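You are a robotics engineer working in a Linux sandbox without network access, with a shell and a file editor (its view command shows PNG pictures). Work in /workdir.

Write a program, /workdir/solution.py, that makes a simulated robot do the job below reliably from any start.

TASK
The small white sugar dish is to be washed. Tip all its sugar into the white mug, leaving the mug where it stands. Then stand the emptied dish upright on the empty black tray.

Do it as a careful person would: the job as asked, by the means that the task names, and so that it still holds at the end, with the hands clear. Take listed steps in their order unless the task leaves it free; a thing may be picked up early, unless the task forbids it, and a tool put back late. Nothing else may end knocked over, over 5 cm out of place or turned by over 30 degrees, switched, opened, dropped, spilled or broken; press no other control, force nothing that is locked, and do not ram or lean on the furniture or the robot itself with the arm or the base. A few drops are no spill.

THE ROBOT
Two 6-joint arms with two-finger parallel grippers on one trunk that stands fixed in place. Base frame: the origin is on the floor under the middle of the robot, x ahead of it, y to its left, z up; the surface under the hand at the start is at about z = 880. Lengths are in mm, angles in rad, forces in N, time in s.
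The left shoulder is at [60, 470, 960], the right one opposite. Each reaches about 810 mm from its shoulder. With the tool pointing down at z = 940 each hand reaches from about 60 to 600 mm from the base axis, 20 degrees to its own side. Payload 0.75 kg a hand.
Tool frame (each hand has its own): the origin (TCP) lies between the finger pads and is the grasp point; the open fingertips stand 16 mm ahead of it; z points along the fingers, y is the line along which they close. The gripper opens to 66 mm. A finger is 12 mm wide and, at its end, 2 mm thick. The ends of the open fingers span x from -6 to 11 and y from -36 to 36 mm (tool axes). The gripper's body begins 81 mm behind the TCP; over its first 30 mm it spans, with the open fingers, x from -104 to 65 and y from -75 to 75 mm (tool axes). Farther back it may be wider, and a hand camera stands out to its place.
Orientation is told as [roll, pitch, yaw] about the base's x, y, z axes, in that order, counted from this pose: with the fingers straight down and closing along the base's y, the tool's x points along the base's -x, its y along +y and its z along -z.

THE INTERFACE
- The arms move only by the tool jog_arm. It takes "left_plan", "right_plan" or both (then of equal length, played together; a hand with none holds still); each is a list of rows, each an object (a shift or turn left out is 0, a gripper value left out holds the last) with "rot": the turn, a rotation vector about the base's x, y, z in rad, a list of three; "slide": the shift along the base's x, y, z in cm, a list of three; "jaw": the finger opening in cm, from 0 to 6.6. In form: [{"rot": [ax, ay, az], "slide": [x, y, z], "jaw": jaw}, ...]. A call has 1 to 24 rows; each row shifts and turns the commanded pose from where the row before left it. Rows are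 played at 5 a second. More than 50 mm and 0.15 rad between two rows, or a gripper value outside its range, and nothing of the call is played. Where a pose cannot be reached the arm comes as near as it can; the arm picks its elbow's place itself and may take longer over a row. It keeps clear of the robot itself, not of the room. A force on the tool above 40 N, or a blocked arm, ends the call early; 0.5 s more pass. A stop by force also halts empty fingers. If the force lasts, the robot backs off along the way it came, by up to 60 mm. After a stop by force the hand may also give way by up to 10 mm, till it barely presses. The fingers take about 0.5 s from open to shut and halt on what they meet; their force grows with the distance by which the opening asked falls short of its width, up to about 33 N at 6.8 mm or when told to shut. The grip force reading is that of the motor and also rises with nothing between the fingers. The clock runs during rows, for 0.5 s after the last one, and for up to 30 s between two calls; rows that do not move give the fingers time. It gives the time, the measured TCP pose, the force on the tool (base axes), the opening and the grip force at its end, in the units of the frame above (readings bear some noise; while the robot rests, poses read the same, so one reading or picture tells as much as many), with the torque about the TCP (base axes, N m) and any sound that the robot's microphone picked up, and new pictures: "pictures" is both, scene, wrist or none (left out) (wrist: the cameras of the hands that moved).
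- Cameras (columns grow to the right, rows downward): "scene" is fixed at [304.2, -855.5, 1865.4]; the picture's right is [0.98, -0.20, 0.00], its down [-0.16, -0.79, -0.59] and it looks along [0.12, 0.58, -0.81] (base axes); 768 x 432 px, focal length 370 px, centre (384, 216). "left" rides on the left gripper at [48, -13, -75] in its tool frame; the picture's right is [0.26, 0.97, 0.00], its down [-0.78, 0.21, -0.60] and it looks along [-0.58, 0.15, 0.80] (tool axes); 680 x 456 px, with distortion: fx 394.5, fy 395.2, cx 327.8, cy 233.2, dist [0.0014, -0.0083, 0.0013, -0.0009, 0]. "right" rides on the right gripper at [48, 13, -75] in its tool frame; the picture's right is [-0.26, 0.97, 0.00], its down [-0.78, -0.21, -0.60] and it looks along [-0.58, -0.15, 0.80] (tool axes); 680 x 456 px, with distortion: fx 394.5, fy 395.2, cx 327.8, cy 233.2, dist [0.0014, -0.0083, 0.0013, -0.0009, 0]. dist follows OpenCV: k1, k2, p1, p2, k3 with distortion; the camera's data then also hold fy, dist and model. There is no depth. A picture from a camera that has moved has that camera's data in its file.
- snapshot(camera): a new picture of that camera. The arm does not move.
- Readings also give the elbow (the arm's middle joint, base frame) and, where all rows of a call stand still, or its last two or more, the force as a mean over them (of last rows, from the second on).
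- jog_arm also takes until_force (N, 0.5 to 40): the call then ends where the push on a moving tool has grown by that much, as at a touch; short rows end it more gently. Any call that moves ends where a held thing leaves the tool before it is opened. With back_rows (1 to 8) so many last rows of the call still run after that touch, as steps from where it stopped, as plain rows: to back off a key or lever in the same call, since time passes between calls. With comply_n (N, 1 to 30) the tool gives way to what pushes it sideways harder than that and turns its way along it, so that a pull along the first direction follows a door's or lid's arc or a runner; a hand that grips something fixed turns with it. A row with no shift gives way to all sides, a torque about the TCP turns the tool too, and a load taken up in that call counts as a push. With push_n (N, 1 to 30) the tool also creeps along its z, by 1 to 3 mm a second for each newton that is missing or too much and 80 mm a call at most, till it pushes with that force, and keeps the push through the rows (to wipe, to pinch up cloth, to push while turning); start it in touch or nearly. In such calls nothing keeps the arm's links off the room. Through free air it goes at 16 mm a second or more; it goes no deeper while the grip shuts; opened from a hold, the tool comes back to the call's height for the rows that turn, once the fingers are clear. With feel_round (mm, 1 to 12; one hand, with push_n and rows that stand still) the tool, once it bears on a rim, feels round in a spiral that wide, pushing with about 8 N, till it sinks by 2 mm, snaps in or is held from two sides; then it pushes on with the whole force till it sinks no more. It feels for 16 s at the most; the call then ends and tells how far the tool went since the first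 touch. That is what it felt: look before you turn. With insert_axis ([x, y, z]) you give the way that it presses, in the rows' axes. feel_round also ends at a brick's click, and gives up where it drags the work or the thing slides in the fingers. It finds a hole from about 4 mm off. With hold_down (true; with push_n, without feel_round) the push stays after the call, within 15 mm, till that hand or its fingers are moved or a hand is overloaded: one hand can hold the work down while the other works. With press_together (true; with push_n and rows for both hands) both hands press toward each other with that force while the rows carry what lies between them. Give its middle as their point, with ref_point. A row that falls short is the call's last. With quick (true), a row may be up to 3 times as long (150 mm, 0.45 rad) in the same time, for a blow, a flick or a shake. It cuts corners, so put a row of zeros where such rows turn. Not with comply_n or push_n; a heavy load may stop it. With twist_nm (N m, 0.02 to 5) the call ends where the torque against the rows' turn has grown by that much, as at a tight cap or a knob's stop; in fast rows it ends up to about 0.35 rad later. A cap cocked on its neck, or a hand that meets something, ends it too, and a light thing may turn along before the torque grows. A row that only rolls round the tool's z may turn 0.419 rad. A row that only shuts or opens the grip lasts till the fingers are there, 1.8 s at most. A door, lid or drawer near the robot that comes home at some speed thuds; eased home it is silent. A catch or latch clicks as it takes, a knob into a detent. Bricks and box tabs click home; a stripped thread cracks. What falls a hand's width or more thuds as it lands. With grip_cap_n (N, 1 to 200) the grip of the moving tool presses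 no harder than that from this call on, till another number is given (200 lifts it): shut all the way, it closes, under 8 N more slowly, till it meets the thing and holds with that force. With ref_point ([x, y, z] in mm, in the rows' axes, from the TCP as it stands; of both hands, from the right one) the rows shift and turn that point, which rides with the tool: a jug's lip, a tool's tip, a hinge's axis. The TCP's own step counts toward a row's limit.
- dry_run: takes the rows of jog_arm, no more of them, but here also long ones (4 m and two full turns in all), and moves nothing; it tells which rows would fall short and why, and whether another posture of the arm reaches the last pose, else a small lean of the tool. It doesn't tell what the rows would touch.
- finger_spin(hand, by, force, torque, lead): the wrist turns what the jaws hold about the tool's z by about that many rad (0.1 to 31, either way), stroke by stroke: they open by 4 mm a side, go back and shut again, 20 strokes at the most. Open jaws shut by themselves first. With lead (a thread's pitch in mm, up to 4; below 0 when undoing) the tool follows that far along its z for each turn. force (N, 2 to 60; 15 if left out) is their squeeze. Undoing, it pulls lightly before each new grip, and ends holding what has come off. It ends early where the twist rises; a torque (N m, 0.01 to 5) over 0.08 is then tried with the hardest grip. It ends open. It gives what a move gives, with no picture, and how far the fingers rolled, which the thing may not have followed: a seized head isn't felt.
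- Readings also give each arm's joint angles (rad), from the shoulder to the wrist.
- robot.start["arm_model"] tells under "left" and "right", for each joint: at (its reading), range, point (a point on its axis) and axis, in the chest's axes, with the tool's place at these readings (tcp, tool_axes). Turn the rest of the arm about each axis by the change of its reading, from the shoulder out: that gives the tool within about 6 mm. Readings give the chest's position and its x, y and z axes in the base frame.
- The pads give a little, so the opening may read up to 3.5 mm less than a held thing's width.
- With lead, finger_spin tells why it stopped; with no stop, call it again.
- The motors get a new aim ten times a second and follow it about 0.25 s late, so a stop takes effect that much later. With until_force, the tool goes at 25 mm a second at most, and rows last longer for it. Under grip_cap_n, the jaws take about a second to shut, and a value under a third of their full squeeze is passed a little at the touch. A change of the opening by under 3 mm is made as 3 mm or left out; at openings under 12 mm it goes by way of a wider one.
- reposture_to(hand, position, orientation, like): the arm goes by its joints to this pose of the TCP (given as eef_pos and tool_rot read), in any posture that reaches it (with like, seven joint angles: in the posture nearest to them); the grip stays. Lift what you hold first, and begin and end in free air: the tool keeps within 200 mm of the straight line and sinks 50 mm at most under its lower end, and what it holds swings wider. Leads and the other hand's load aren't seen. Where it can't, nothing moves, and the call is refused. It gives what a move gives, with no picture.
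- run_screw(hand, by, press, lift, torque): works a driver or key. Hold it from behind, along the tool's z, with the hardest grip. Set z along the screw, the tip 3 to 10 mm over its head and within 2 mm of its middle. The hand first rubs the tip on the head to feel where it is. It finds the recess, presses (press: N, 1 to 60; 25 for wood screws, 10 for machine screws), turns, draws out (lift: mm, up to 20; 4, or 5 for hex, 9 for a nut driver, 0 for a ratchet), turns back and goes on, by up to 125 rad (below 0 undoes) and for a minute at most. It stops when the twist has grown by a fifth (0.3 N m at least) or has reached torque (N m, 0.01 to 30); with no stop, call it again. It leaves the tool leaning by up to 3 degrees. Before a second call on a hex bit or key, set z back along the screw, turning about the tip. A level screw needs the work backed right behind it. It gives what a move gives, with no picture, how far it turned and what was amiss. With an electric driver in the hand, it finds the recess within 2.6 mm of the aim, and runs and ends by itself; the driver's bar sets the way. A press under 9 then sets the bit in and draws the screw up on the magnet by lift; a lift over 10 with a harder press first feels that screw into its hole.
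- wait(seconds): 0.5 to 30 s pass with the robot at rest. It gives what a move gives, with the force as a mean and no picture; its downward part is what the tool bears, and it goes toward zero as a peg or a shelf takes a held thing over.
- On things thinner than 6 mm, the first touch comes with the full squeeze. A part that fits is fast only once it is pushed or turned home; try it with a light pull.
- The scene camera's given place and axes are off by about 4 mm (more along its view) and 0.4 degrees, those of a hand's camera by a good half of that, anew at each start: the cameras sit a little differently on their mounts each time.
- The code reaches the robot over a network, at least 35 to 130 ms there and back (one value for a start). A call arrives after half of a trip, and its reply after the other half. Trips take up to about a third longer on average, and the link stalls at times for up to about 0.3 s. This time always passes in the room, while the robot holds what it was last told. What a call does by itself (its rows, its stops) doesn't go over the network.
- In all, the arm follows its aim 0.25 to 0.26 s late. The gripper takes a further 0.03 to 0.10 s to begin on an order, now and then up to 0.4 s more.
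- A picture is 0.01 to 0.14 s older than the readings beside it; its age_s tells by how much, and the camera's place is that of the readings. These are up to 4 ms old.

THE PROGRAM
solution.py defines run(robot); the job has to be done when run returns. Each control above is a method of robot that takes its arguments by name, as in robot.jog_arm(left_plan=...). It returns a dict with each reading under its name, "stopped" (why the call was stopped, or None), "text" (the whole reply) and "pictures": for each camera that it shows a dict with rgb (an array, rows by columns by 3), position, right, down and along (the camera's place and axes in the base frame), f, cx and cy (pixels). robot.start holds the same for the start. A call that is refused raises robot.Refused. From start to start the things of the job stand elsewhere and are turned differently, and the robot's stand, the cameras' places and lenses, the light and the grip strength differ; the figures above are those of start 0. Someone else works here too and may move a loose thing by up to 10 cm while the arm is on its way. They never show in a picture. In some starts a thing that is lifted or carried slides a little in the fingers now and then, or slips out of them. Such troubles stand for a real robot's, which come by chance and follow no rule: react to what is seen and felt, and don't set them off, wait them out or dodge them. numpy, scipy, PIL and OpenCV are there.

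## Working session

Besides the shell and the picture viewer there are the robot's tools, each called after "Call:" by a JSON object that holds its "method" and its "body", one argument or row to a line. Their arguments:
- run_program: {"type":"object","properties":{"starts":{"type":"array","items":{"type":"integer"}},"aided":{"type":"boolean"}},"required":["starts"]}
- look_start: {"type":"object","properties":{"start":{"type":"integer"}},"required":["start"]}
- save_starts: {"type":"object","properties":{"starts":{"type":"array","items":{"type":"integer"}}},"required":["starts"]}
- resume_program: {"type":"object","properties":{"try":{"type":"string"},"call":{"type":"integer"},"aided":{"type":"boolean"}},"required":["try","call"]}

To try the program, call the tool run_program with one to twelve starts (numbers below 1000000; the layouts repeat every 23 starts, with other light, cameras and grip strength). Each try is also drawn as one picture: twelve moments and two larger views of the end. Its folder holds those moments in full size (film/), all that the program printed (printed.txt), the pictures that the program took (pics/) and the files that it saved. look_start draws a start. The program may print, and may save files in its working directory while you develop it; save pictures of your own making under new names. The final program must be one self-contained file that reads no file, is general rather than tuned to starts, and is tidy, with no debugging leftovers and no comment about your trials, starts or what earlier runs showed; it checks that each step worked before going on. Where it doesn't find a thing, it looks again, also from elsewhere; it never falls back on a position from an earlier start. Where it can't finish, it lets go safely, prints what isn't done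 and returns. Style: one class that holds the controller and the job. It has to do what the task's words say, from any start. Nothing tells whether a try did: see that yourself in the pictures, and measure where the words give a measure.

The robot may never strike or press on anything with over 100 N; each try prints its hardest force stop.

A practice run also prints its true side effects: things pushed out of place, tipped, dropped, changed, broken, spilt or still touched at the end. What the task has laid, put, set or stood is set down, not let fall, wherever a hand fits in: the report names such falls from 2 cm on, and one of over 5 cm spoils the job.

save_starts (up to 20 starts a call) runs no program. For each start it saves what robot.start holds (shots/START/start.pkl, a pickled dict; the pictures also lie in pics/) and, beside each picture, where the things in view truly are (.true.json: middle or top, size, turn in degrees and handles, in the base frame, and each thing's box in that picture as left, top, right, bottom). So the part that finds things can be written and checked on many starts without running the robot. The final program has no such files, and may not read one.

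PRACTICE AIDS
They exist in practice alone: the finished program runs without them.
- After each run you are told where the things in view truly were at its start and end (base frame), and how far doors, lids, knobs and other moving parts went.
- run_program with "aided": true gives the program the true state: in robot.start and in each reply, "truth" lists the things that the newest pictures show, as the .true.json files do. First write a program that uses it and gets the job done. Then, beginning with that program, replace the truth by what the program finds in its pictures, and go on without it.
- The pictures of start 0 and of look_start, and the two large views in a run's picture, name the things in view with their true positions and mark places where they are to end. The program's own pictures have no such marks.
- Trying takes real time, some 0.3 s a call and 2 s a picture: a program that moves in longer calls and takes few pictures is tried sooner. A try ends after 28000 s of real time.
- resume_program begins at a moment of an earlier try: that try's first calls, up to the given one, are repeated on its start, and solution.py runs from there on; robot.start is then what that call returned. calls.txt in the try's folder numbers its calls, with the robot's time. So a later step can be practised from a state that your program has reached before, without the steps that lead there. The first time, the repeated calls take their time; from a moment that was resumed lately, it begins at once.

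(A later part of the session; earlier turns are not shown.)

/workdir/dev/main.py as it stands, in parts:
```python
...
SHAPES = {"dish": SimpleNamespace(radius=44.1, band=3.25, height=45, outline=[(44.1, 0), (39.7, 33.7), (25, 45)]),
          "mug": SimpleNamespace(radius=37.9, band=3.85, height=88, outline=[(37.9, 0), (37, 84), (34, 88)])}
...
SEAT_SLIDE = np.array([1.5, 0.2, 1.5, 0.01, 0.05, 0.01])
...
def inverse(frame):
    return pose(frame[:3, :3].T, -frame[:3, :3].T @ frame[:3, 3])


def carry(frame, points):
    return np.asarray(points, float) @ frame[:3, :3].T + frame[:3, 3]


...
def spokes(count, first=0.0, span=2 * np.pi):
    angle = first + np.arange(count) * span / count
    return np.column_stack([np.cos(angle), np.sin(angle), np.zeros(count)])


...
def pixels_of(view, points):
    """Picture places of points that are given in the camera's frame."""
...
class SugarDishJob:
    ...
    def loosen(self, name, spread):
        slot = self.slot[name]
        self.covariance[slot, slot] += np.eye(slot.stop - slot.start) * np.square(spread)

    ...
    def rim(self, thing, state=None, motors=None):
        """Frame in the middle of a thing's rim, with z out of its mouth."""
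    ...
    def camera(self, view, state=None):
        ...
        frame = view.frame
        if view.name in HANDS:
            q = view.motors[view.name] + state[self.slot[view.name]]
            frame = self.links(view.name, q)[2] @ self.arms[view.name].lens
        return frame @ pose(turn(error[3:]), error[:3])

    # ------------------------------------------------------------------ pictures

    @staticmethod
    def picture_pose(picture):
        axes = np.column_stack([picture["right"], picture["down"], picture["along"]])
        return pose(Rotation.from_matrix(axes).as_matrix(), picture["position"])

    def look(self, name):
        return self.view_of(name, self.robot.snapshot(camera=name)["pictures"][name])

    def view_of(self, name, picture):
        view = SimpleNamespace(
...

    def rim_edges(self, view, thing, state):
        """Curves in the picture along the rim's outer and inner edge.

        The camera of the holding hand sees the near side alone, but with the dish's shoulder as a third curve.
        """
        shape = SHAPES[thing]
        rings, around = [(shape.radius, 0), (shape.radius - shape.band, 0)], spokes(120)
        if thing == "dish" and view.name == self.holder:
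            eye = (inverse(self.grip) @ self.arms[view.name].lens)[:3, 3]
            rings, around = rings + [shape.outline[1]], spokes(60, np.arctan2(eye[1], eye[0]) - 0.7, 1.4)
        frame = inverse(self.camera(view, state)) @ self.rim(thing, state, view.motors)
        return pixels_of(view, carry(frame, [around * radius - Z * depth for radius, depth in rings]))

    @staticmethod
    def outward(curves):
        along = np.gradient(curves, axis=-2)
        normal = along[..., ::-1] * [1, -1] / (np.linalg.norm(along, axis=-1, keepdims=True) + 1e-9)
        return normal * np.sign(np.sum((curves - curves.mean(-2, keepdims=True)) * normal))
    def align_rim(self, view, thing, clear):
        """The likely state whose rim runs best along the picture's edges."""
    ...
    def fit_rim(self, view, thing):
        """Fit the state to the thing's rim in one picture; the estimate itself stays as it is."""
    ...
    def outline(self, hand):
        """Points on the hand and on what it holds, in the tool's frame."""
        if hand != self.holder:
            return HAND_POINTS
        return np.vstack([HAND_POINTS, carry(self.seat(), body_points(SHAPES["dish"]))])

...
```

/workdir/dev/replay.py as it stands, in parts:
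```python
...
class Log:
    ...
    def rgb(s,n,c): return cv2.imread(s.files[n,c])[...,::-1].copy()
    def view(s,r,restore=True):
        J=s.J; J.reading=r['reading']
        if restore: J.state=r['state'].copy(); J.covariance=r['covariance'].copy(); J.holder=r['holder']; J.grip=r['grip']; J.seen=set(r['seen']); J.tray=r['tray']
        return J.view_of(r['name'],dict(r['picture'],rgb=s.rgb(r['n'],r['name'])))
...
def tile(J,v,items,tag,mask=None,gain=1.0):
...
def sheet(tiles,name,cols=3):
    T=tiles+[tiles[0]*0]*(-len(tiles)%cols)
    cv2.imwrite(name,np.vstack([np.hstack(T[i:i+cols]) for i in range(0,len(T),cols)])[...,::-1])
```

View /tmp/a.png

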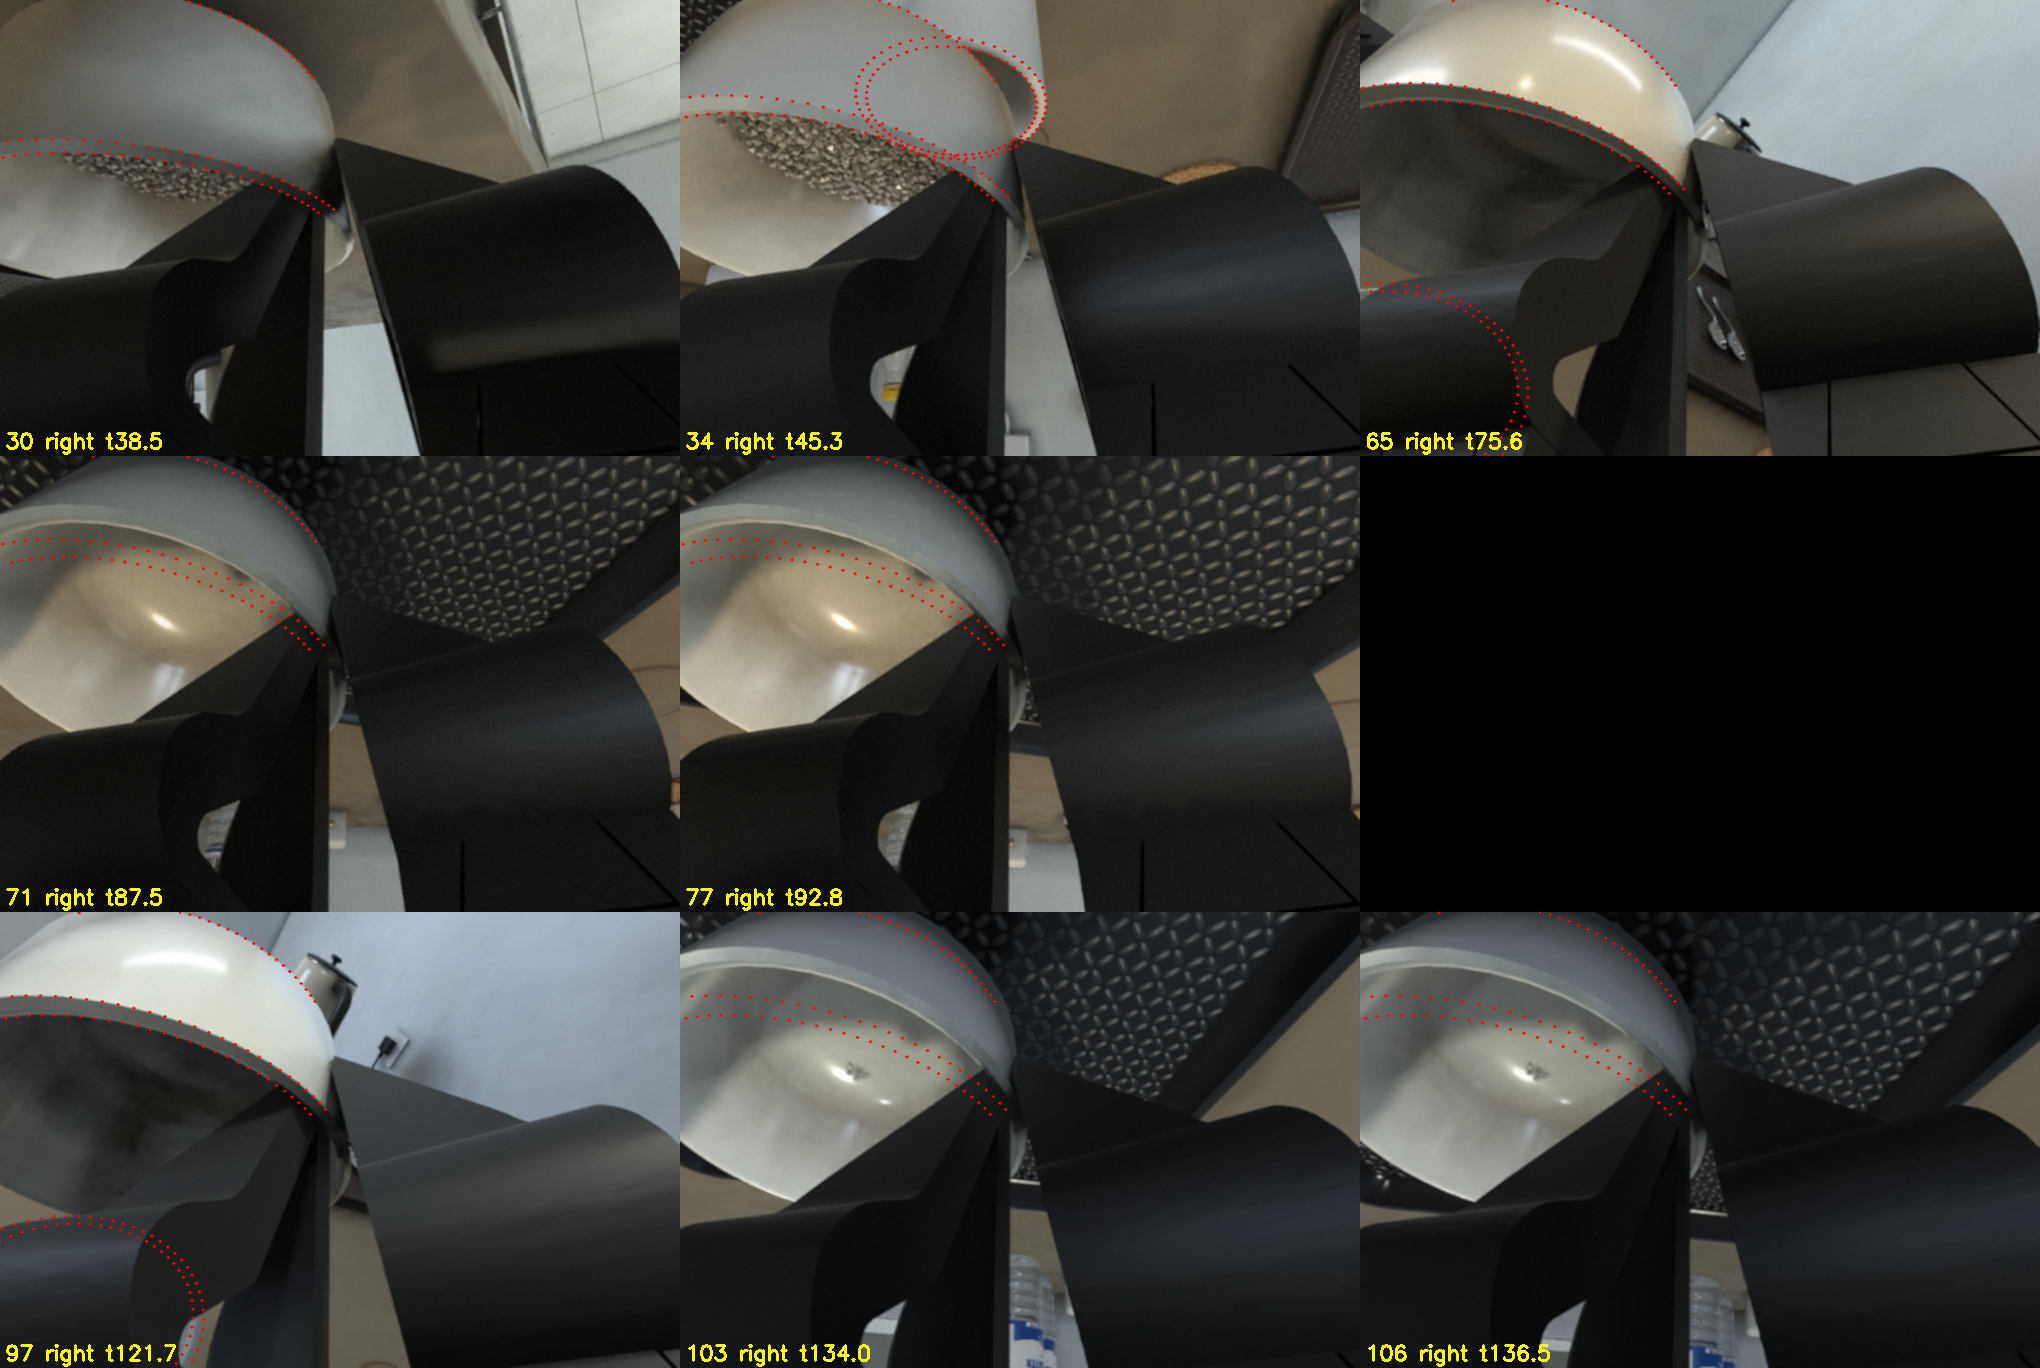

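```bash
cd /workdir; cat dev/replay.py; ls runs/013_start35/pics | tail -22; python - <<'E'
import cv2,glob,numpy as np
fs=sorted(glob.glob('runs/013_start35/pics/*_right.png'))[-4:]
print(fs)
t=[]
for f in fs:
    a=cv2.imread(f)
    t.append(a)
a=t[0][60:260,60:360]; 
cv2.imwrite('/tmp/a.png',np.vstack([np.hstack([cv2.resize(t[1][60:288,40:380],None,fx=2,fy=2,interpolation=cv2.INTER_CUBIC),t[2]]),np.hstack([t[0],t[3]])]))
E
```

```text
import sys,pickle,time; sys.path.insert(0,'/workdir/dev')
from main import *
np.set_printoptions(linewidth=220,suppress=True,precision=1)
class R: pass
class Log:
    def __init__(s,d):
        s.d='/workdir/runs/'+d; L=pickle.load(open(s.d+'/log.pkl','rb')); s.rec=L['records']; r=R(); r.start=L['start']
        import glob; F=sorted(glob.glob(s.d+'/pics/*.png'),key=lambda f:int(f.split('/')[-1].split('_')[0]))[3:]; s.files={(0,c):f'{s.d}/pics/000_{c}.png' for c in ('scene','left','right')}
        for q,f in zip([q for q in s.rec if q['n']>0],F): assert f.endswith(q['name']+'.png'); s.files[q['n'],q['name']]=f
        for c in r.start['pictures']: r.start['pictures'][c]['rgb']=s.rgb(0,c)
        s.J=SugarDishJob(r); s.state0=s.J.state.copy(); s.cov0=s.J.covariance.copy()
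    def rgb(s,n,c): return cv2.imread(s.files[n,c])[...,::-1].copy()
    def view(s,r,restore=True):
        J=s.J; J.reading=r['reading']
        if restore: J.state=r['state'].copy(); J.covariance=r['covariance'].copy(); J.holder=r['holder']; J.grip=r['grip']; J.seen=set(r['seen']); J.tray=r['tray']
        return J.view_of(r['name'],dict(r['picture'],rgb=s.rgb(r['n'],r['name'])))
def true_place(r,thing):
    t=r['truth'].get({'dish':'sugar dish'}.get(thing,thing))
    if not t: return None
    c=np.array(t['centre'],float)
    if thing=='mug': a=np.radians(t['yaw']); c[:2]-=17*np.array([np.cos(a),np.sin(a)])
    return c
def tile(J,v,items,tag,mask=None,gain=1.0):
    im=(v.rgb*gain).clip(0,255).astype(np.uint8).copy()
    if mask is not None: im[mask<.5]=im[mask<.5]*0.7+np.array([0,0,40])
    for th,st,c in items:
        for u in J.rim_edges(v,th,st).reshape(-1,2)[::2]:
            if np.abs(u).max()<2000: cv2.circle(im,(int(u[0]*16),int(u[1]*16)),14 if v.name!='scene' else 4,c,-1,cv2.LINE_AA,4)
    if v.name=='scene':
        c=J.rim_edges(v,items[0][0],J.state).reshape(-1,2).mean(0).astype(int); im=cv2.resize(cv2.getRectSubPix(im,(170,114),(float(c[0]),float(c[1]))),(680,456),interpolation=cv2.INTER_CUBIC)
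    cv2.putText(im,tag,(5,448),0,0.7,(255,255,0),2); return im
def sheet(tiles,name,cols=3):
    T=tiles+[tiles[0]*0]*(-len(tiles)%cols)
    cv2.imwrite(name,np.vstack([np.hstack(T[i:i+cols]) for i in range(0,len(T),cols)])[...,::-1])
101_right.json
101_right.png
103_right.json
103_right.png
105_right.json
105_right.png
109_right.json
109_right.png
113_scene.json
113_scene.png
116_right.json
116_right.png
117_scene.json
117_scene.png
119_right.json
119_right.png
126_right.json
126_right.png
128_scene.json
128_scene.png
129_scene.json
129_scene.png
['runs/013_start35/pics/109_right.png', 'runs/013_start35/pics/116_right.png', 'runs/013_start35/pics/119_right.png', 'runs/013_start35/pics/126_right.png']
```

View /tmp/a.png

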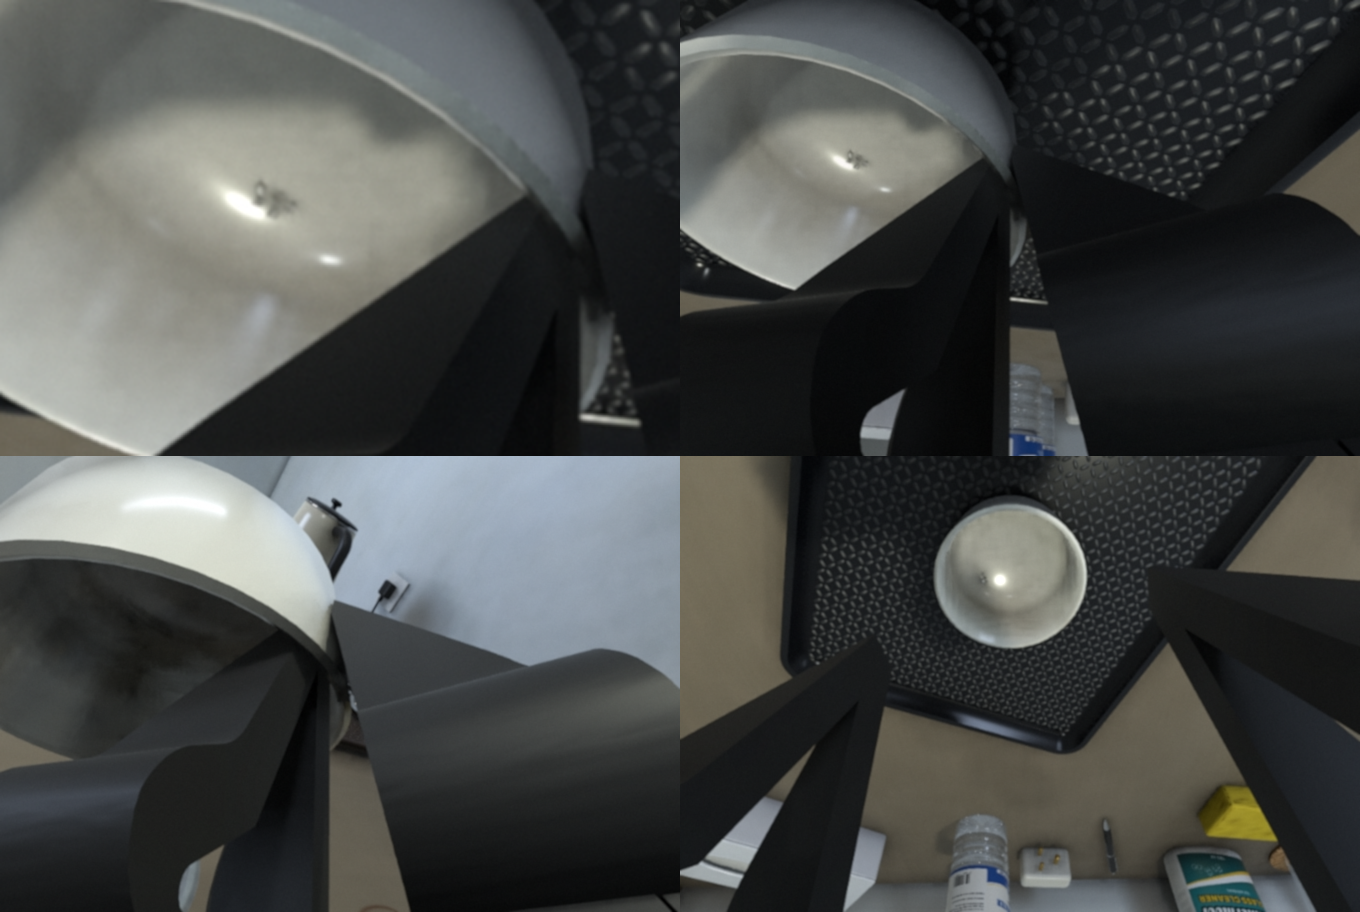

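```bash
cd /workdir; cat > dev/ends.py <<'E'
import sys,glob; sys.path.insert(0,'/workdir/dev')
from replay import *
tiles=[]
for d in sorted(sum([glob.glob('/workdir/runs/'+p+'*') for p in sys.argv[2:]],[])):
    L=Log(d.split('/')[-1]); rs=[(i,r) for i,r in enumerate(L.rec) if r['name']!='scene' and r['emptied'] and not r['holder']]
    if not rs: continue
    i,r=rs[0]; v=L.view(r); st=L.rec[min(i+1,len(L.rec)-1)]['state']
    c=L.J.rim_edges(v,'dish',st).reshape(-1,2).mean(0)
    im=cv2.resize(cv2.getRectSubPix(v.rgb.astype(np.uint8),(170,170),(float(c[0]),float(c[1]))),(300,300),interpolation=cv2.INTER_CUBIC)
    cv2.putText(im,d.split('/')[-1].replace('start',''),(3,18),0,0.6,(255,255,0),2); tiles.append(im)
sheet(tiles,sys.argv[1],6)
E
python dev/ends.py /tmp/a.png 012 013
```

```text
(no output)
```

View /tmp/a.png

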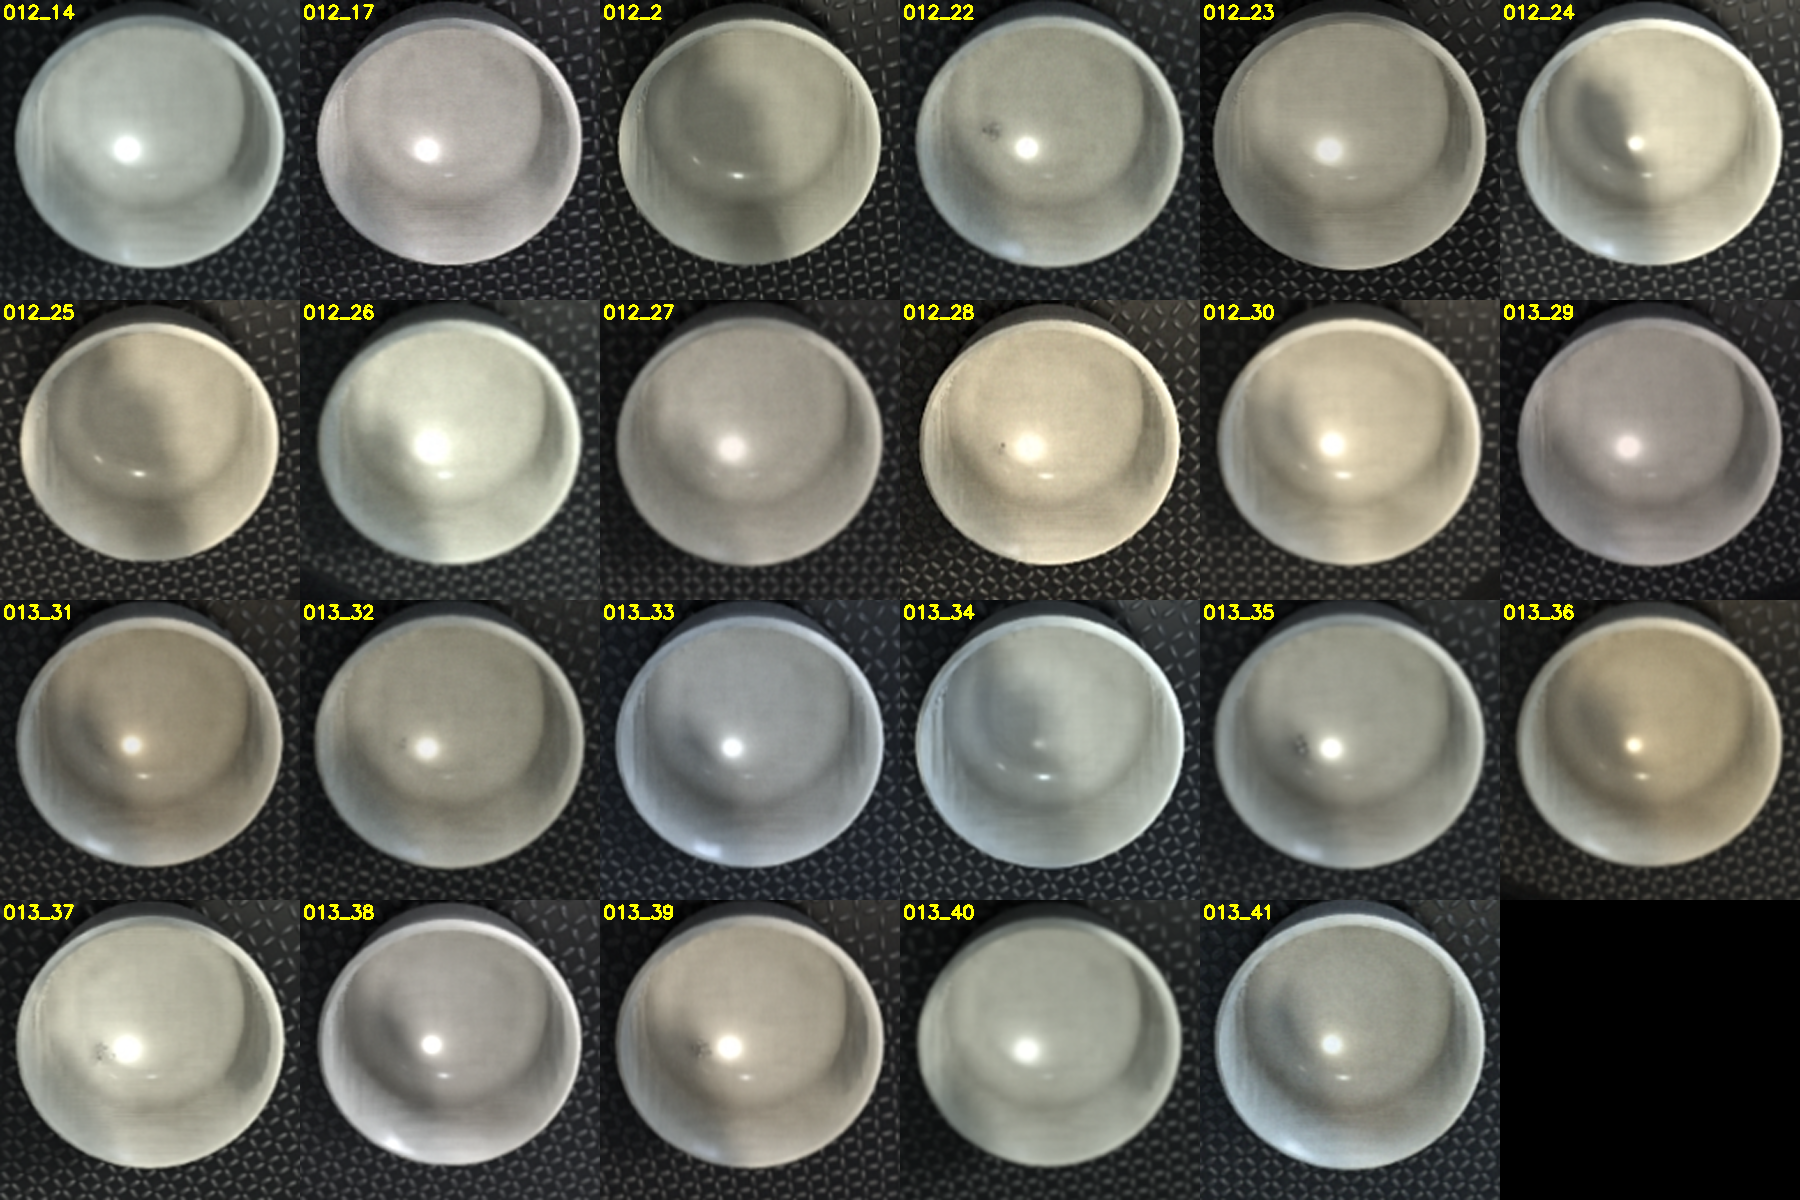

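```bash
cd /workdir; python - <<'E'
import sys,glob; sys.path.insert(0,'/workdir/dev')
from replay import *
tiles=[]
for d in ['012_start22','013_start35','013_start37','013_start39','013_start33']:
    L=Log(d); rs=[r for r in L.rec if r['name']=='right' and r['stage']!='pick' and r['holder']=='right' and not r['emptied']]
    for r in rs[-3:]:
        v=L.view(r); im=v.rgb[60:360,:400]; im=(255*(im/255)**0.6).astype(np.uint8); im=cv2.resize(im,None,fx=1.3,fy=1.3,interpolation=cv2.INTER_CUBIC)
        cv2.putText(im,f"{d} {r['truth']['sugar dish']['tilt']}",(3,18),0,0.6,(255,255,0),2); tiles.append(im)
sheet(tiles,'/tmp/a.png',3)
E
```

```text
(no output)
```

View /tmp/a.png

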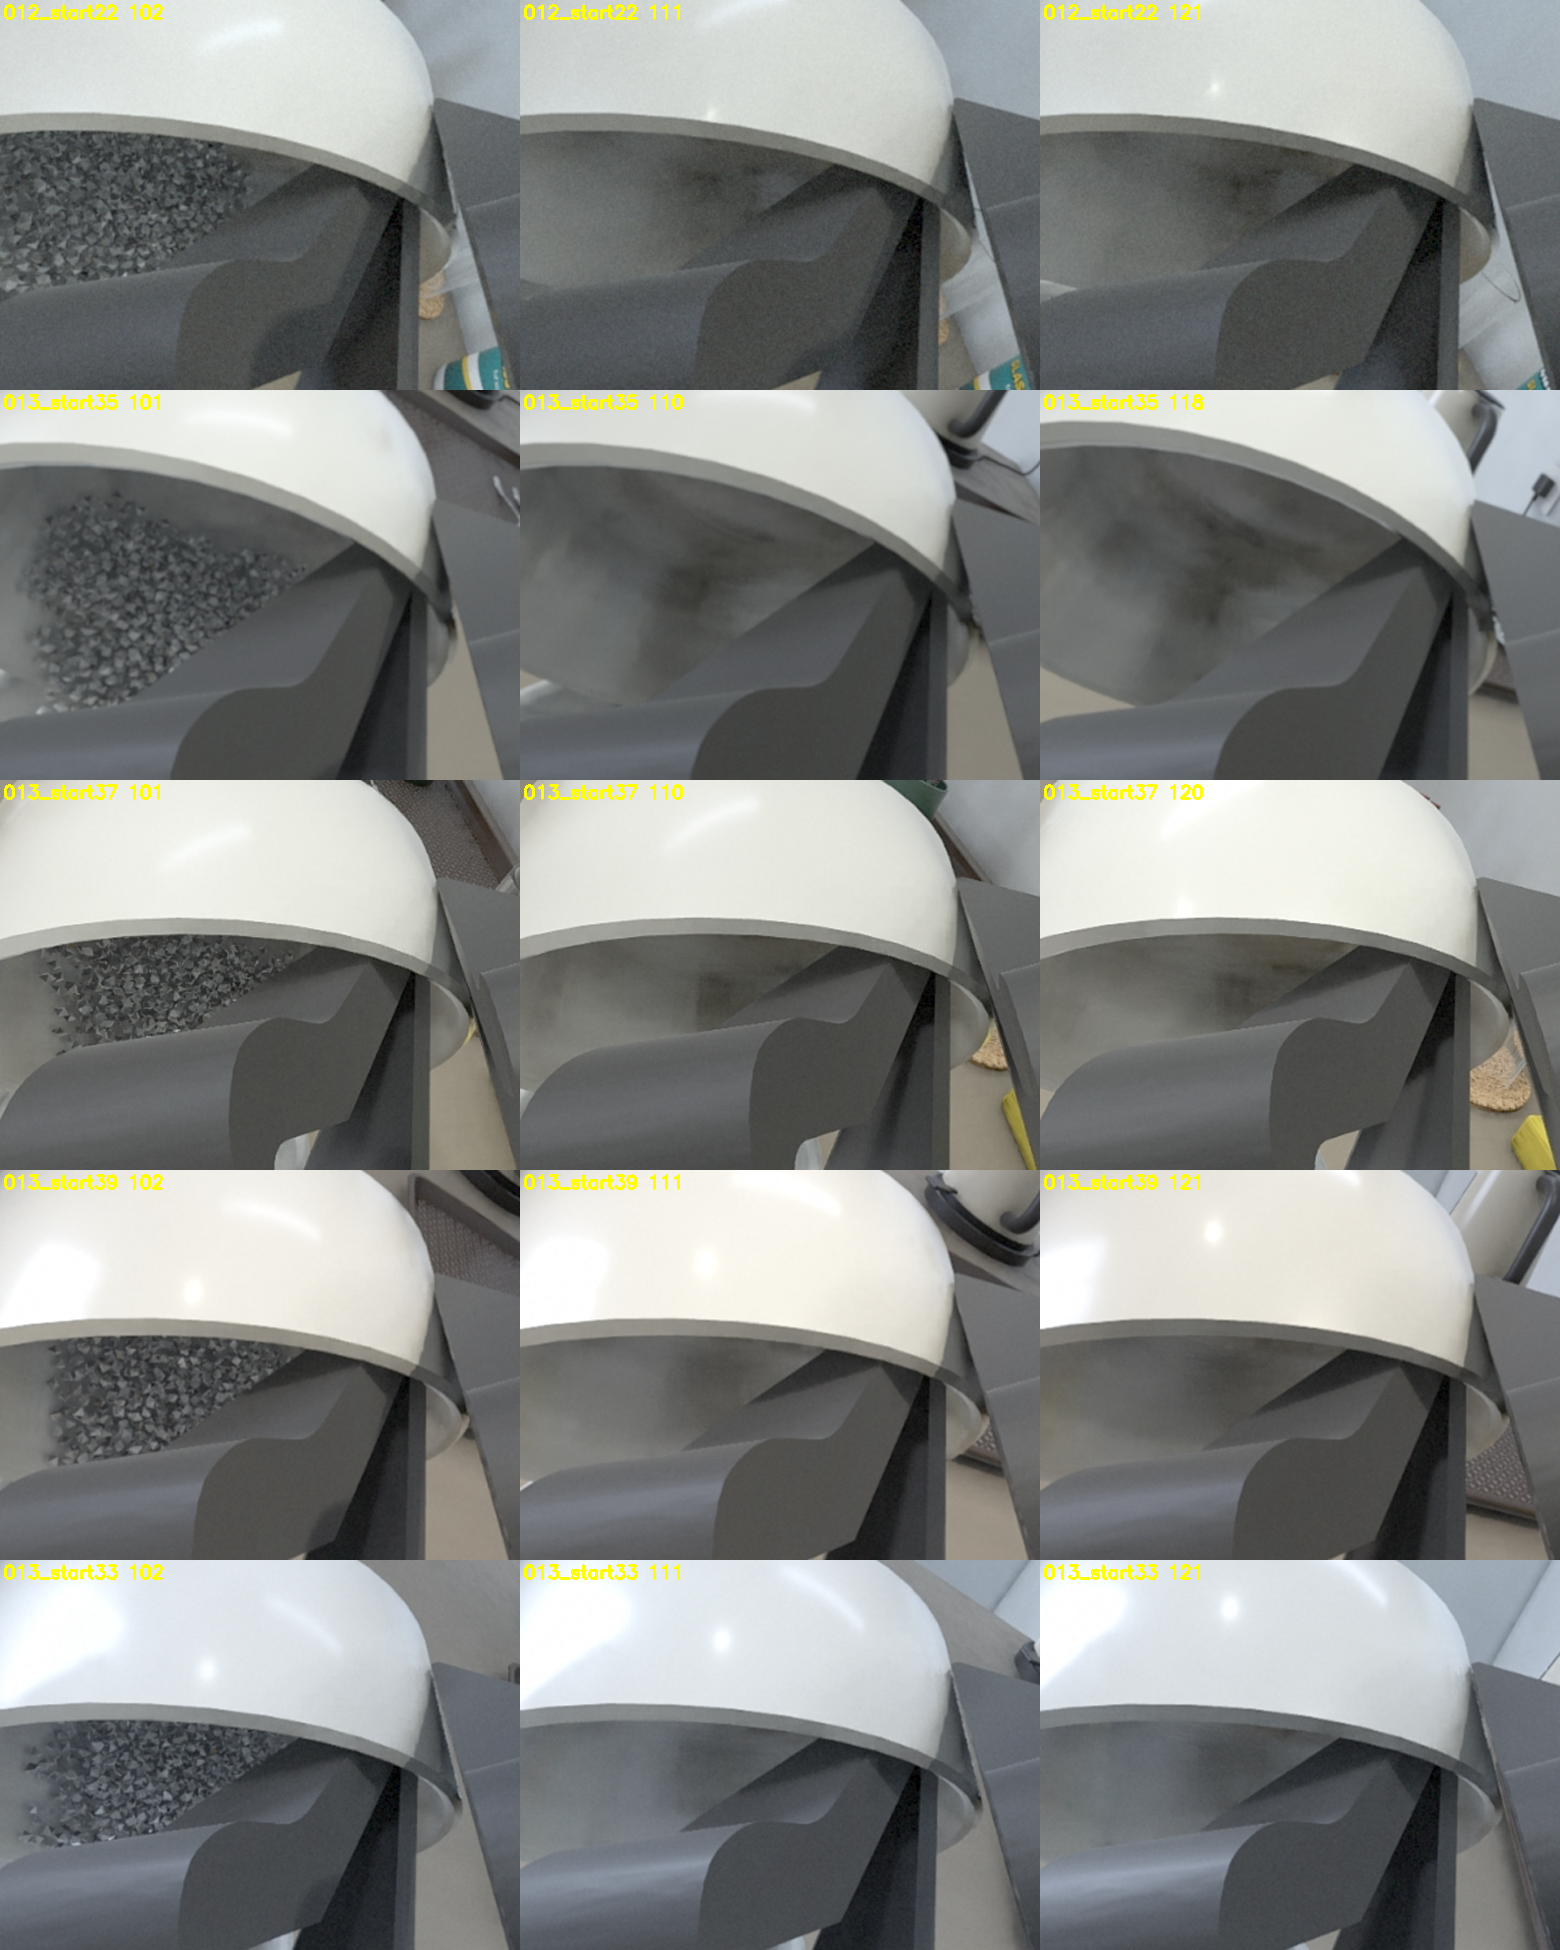

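```bash
cd /workdir; cat > /tmp/t.py <<'E'
import sys,glob; sys.path.insert(0,'/workdir/dev')
from replay import *
tiles=[]; k=np.array([1,1,1,57.3,57.3,57.3])
for d,n in [('013_start36',71),('013_start35',103),('012_start28',21),('013_start35',21)]:
    L=Log(d); r=[r for r in L.rec if r['n']==n][0]; v=L.view(r); J=L.J
    for slide in (0.15,1,3):
        J.loosen('seat',SEAT_SLIDE*slide)
        al=J.align_rim(v,'dish',np.pad(np.ones_like(v.grey)[6:, 6:], 3))
        f=J.fit_rim(v,'dish'); print(d,slide,J.state[J.slot['seat']]*k,al[J.slot['seat']]*k,f.state[J.slot['seat']]*k,f.parts*100,f.surprise)
        tiles.append(tile(J,v,[('dish',f.state,(255,0,0)),('dish',al,(0,255,0))],f'{d} {slide}')[:300,:450])
sheet(tiles,'/tmp/a.png',3)
E
python /tmp/t.py
```

```text
013_start36 0.15 [  2.    0.4   3.1  -1.5 -12.7   0.8] [  2.2   0.4   4.2  -1.9 -14.8   0.9] [  2.2   0.5   3.7  -1.1 -13.4   1.8] [29.8 11.7 50. ] 4.68469332240243
013_start36 1 [  2.    0.4   3.1  -1.5 -12.7   0.8] [  1.4   0.4   5.9  -1.5 -22.4   0.6] [  1.4   0.5   4.3  -0.9 -23.9   1.2] [46.7 76.7 46.7] 4.042508598921553
013_start36 3 [  2.    0.4   3.1  -1.5 -12.7   0.8] [  1.3   0.5   6.6  -0.7 -22.4   0.2] [  1.7   1.5   2.4  -1.5 -24.6   0.8] [50.  78.3 63.3] 2.0955542705214407
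013_start35 0.15 [  1.5   0.2   4.   -0.8 -14.    0.5] [ -0.1   0.5   4.8  -1.9 -15.8   0.5] [  1.6   0.2   4.1  -0.8 -14.1   0.5] [ 9.6  9.1 41.2] 0.7124728351419659
013_start35 1 [  1.5   0.2   4.   -0.8 -14.    0.5] [  1.3   0.2   7.6  -0.9 -25.5   0.4] [  2.4   0.3   5.   -0.6 -22.3   0.8] [61.8 15.5 69.2] 3.0319588566267166
013_start35 3 [  1.5   0.2   4.   -0.8 -14.    0.5] [  0.2   0.7  11.1  -2.4 -24.    0.8] [  1.1   0.9  12.7  -2.9 -23.4   1. ] [56.7 70.  42.9] 2.5749308115474965
012_start28 0.15 [-0.3  0.1 -0.5  0.   0.   0. ] [-0.3  0.4  5.3  0.3  4.3  1.4] [ 0.8 -0.2  1.7 -2.3  1.9  1.9] [  3.3  30.  100. ] 2.3371400744447612
012_start28 1 [-0.3  0.1 -0.5  0.   0.   0. ] [-0.4  0.6  6.8  0.7  5.5  1. ] [ 0.4  0.1  3.3 -1.   2.9  1.5] [ 0. 25. 75.] 1.9315295911169585
012_start28 3 [-0.3  0.1 -0.5  0.   0.   0. ] [-1.   1.   8.9  1.2  6.1  0.3] [-1.1  1.2 11.5  2.9  9.3 -0.7] [25. 45. 65.] 3.141313346703464
013_start35 0.15 [ 0.4 -0.1  0.5  0.   0.   0. ] [ 0.5  0.1  4.1  2.7  3.8 -0.7] [ 1.7 -0.5  0.7 -0.9  1.   0.3] [ 30.9  51.7 100. ] 1.1741544711980114
013_start35 1 [ 0.4 -0.1  0.5  0.   0.   0. ] [ 0.5  0.5  4.8  2.4  3.9 -0.7] [ 1.6 -0.6 -0.1 -0.9 -0.4  0.2] [ 60.   88.1 100. ] 1.2253777557501
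013_start35 3 [ 0.4 -0.1  0.5  0.   0.   0. ] [ 0.2  1.2  8.1  3.4  5.8 -1.3] [ 1.2  0.1  3.3  1.   2.  -0.6] [  3.4  98.3 100. ] 0.7737210913758206
```

View /tmp/a.png

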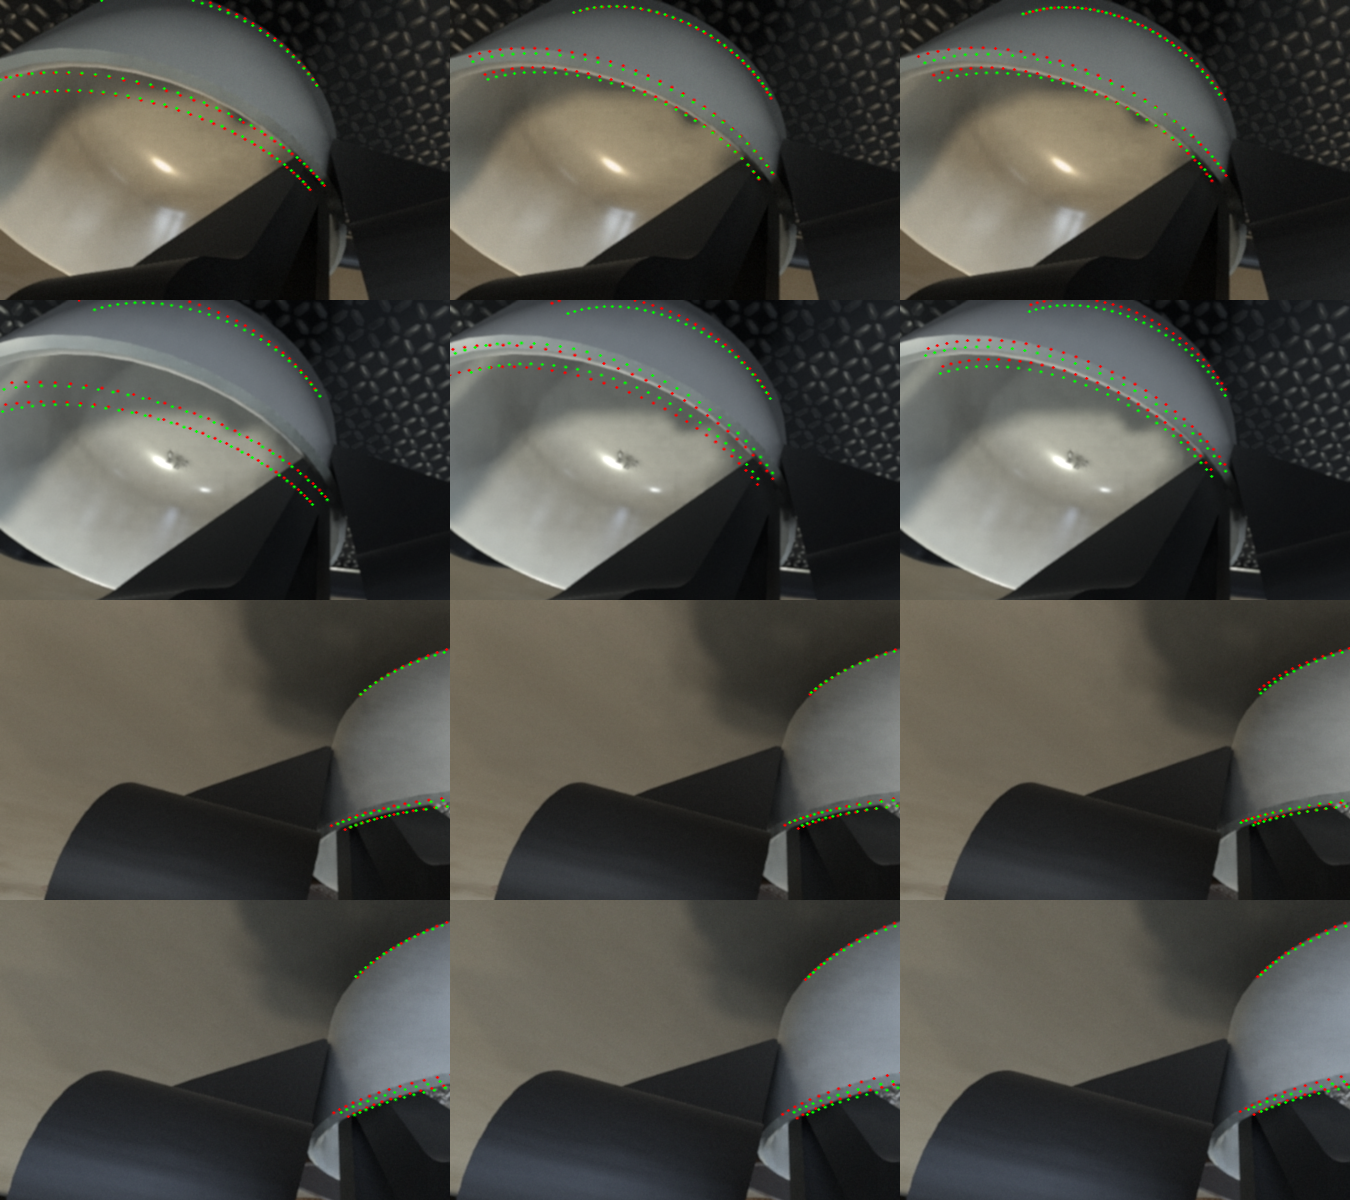

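```bash
cd /workdir; python - <<'E'
s=open('dev/main.py').read()
old=s[s.index("    def rim_edges(self, view, thing, state):"):s.index("    @staticmethod\n    def outward")]
new='''    def rim_edges(self, view, thing, state):
        """Curves in the picture along the rim's outer and inner edge.

        The camera of the holding hand sees the near side alone, but with the wall's silhouette as a third curve.
        """
        shape = SHAPES[thing]
        frame = inverse(self.camera(view, state)) @ self.rim(thing, state, view.motors)
        around, wall = spokes(120), []
        if thing == "dish" and view.name == self.holder:
            eye = (inverse(self.grip) @ self.arms[view.name].lens)[:3, 3]
            around = spokes(60, np.arctan2(eye[1], eye[0]) - 0.7, 1.4)
            eye, (radii, depths) = inverse(frame)[:3, 3], np.transpose(shape.outline[1:])
            ring = np.argmin(((around @ eye)[:, None] - radii) / (eye[2] + depths), axis=1)
            wall = [around * radii[ring, None] - Z * depths[ring, None]]
        return pixels_of(view, carry(frame, [around * shape.radius, around * (shape.radius - shape.band), *wall]))

'''
open('/tmp/main_x.py','w').write(s.replace(old,new))
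E
cat > /tmp/t.py <<'E'
import sys,glob; sys.path.insert(0,'/workdir/dev'); sys.path.insert(0,'/tmp')
import main_x; sys.modules['main']=main_x
from replay import *
k=np.array([1,1,1,57.3,57.3,57.3])
cases=[('013_start36',71),('013_start35',103),('013_start36',65),('013_start36',34),('013_start36',30),('013_start37',46),('013_start40',100)]
V=[]
for d,n in cases:
    L=Log(d); r=min([r for r in L.rec if r['name']=='right' and r['holder']],key=lambda r:abs(r['n']-n)); V.append((L,r))
for extra in ([],[(42,22)],[(42.4,22)],[(42.8,22)],[(43.2,22)],[(43.6,22)]):
    SHAPES['dish'].outline=[(44.1,0),*extra,(39.7,33.7),(25,45)]
    print(extra)
    for L,r in V:
        v=L.view(r); J=L.J; best=None
        for slide in (0.15,1,3):
            J.loosen('seat',SEAT_SLIDE*slide); f=J.fit_rim(v,'dish')
            if f.surprise<3.8 and (best is None or f.match>best.match+.05): best=f
            if best and best.match>.87: break
        J.state=best.state; rim=J.rim('dish',motors=v.motors); t=r['truth']['sugar dish']
        print('   ',best.state[J.slot['seat']]*k,best.parts*100,'%.2f'%best.match,carry(rim,-Z*22.5)-t['centre'],'%.1f'%np.degrees(np.arccos(rim[2,2])),t['tilt'])
E
python /tmp/t.py
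```

```text
[]
    [  1.7   1.5   2.3  -1.5 -24.6   0.9] [50.  76.7 63.3] 0.67 [ 6.3 -0.6  2.6] 11.9 7
    [  2.    0.3   5.7  -0.3 -21.2   0.8] [85.5 18.6 66.7] 0.68 [ 4.7 -2.5  6.1] 7.4 5
    [  2.    0.4   3.1  -1.5 -12.7   0.8] [100.  85. 100.] 0.98 [ 5.1 -0.8 -0.4] 121.0 120
    [ 2.8  1.   0.7 -1.  -9.3  0.8] [87.  78.9 96.8] 0.90 [ 3.7 -1.1  0.5] 9.3 9
    [ 2.4  1.2  0.4 -0.  -1.   0.6] [ 92.5  76.8 100. ] 0.93 [ 6.2 -1.  -1.1] 0.5 1
    [ 1.3  1.3  1.5  4.3 -1.6 -2.6] [98.2 93.3 95. ] 0.96 [1.1 1.8 4.5] 63.9 63
    [ 0.   1.4  0.8  1.6 -8.3 -0.7] [100.   71.7 100. ] 0.96 [ 0.4 -2.5 -6. ] 118.9 119
[(42, 22)]
    [  1.8   1.5   2.1  -1.2 -24.5   0.9] [51.7 78.3 60. ] 0.67 [ 6.1 -0.6  2.9] 11.9 7
    [  1.8   0.3   5.8  -0.5 -21.4   0.8] [87.5 15.  53.5] 0.63 [ 4.9 -2.4  6. ] 7.6 5
    [  2.    0.4   3.1  -1.5 -12.7   0.8] [100.  85. 100.] 0.98 [ 5.1 -0.8 -0.4] 121.0 120
    [ 2.9  1.   0.7 -1.  -9.3  0.8] [87.  78.9 96.8] 0.90 [ 3.7 -1.1  0.5] 9.3 9
    [ 2.4  1.2  0.4 -0.1 -1.   0.6] [ 92.5  69.6 100. ] 0.92 [ 6.2 -1.  -1.1] 0.5 1
    [ 1.3  1.3  1.5  4.3 -1.6 -2.6] [98.2 93.3 95. ] 0.96 [1.1 1.8 4.5] 63.8 63
    [ 0.   1.4  0.8  1.6 -8.3 -0.7] [100.   71.7 100. ] 0.96 [ 0.4 -2.5 -6. ] 118.9 119
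[(42.4, 22)]
    [  1.8   1.4   2.5  -1.4 -24.5   0.8] [51.7 76.7 61.7] 0.67 [ 6.3 -0.7  2.5] 11.8 7
    [  1.4   0.4  11.9  -0.3 -24.3   0.4] [56.7 66.7 48.9] 0.60 [ 8.4 -3.2  0.8] 10.5 5
    [  2.    0.4   3.1  -1.5 -12.7   0.8] [100.  85. 100.] 0.98 [ 5.1 -0.8 -0.4] 121.0 120
    [ 2.9  1.   0.7 -1.  -9.3  0.8] [88.9 78.9 96.8] 0.91 [ 3.7 -1.1  0.5] 9.3 9
    [ 2.4  1.2  0.5 -0.1 -1.   0.6] [ 92.5  73.2 100. ] 0.93 [ 6.2 -1.  -1.1] 0.5 1
    [ 1.3  1.3  1.5  4.3 -1.6 -2.6] [98.2 93.3 95. ] 0.96 [1.1 1.8 4.5] 63.8 63
    [ 0.   1.4  0.8  1.6 -8.3 -0.7] [100.   71.7 100. ] 0.96 [ 0.4 -2.5 -6. ] 118.9 119
[(42.8, 22)]
    [  1.4   1.4   3.3  -2.1 -24.6   0.9] [45.  71.7 65. ] 0.65 [ 7.2 -0.5  1.4] 11.9 7
    [  1.8   0.4   6.1  -0.7 -21.2   0.8] [82.1  3.4 62.8] 0.63 [ 5.1 -2.4  5.5] 7.5 5
    [  2.    0.4   3.1  -1.5 -12.7   0.8] [100.  85. 100.] 0.98 [ 5.1 -0.8 -0.4] 121.0 120
    [ 2.9  1.   0.7 -1.  -9.3  0.8] [88.9 78.9 96.8] 0.91 [ 3.7 -1.1  0.5] 9.3 9
    [ 2.4  1.2  0.4 -0.1 -1.1  0.6] [ 92.5  71.4 100. ] 0.93 [ 6.2 -1.  -1.1] 0.5 1
    [ 1.3  1.3  1.5  4.3 -1.6 -2.6] [98.2 93.3 95. ] 0.96 [1.1 1.8 4.5] 63.8 63
    [ 0.   1.4  0.8  1.6 -8.3 -0.7] [100.   71.7 100. ] 0.96 [ 0.4 -2.5 -6. ] 118.9 119
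[(43.2, 22)]
    [  1.    1.3   4.2  -2.8 -24.7   1. ] [38.3 60.  56.7] 0.56 [ 8.  -0.4  0.3] 12.0 7
    [  1.8   0.3   5.9  -1.  -22.3   0.8] [94.6 11.9 41.3] 0.60 [ 5.6 -2.4  5.6] 8.5 5
    [  2.    0.4   3.1  -1.5 -12.7   0.8] [100.  85. 100.] 0.98 [ 5.1 -0.8 -0.4] 121.0 120
    [ 2.9  1.   0.7 -1.  -9.3  0.8] [87.  78.9 96.8] 0.90 [ 3.7 -1.1  0.5] 9.3 9
    [ 2.4  1.2  0.4 -0.1 -1.1  0.6] [ 92.5  73.2 100. ] 0.93 [ 6.2 -1.  -1.1] 0.5 1
    [ 1.3  1.3  1.5  4.3 -1.6 -2.6] [98.2 93.3 95. ] 0.96 [1.1 1.8 4.5] 63.9 63
    [ 0.   1.4  0.8  1.6 -8.3 -0.7] [100.   71.7 100. ] 0.96 [ 0.5 -2.5 -6. ] 118.9 119
[(43.6, 22)]
    [  0.7   1.2   4.9  -3.2 -24.8   1.1] [38.3 60.  73.3] 0.63 [ 8.7 -0.4 -0.5] 12.2 7
    [  1.6   0.4   5.7  -0.9 -22.5   0.8] [92.9 10.  34.8] 0.56 [ 5.7 -2.3  5.9] 8.7 5
    [  2.    0.4   3.1  -1.5 -12.7   0.8] [100.   85.   97.1] 0.97 [ 5.1 -0.8 -0.4] 121.0 120
    [ 2.8  1.   0.7 -1.  -9.3  0.8] [87.  78.9 96.8] 0.90 [ 3.7 -1.1  0.5] 9.3 9
    [ 2.4  1.2  0.4 -0.1 -1.   0.6] [ 92.5  69.6 100. ] 0.92 [ 6.2 -1.  -1.1] 0.5 1
    [ 1.3  1.3  1.5  4.3 -1.6 -2.6] [98.2 93.3 95. ] 0.96 [1.1 1.8 4.5] 63.8 63
    [ 0.   1.4  0.8  1.6 -8.3 -0.7] [100.   71.7 100. ] 0.96 [ 0.4 -2.5 -6. ] 118.9 119
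```

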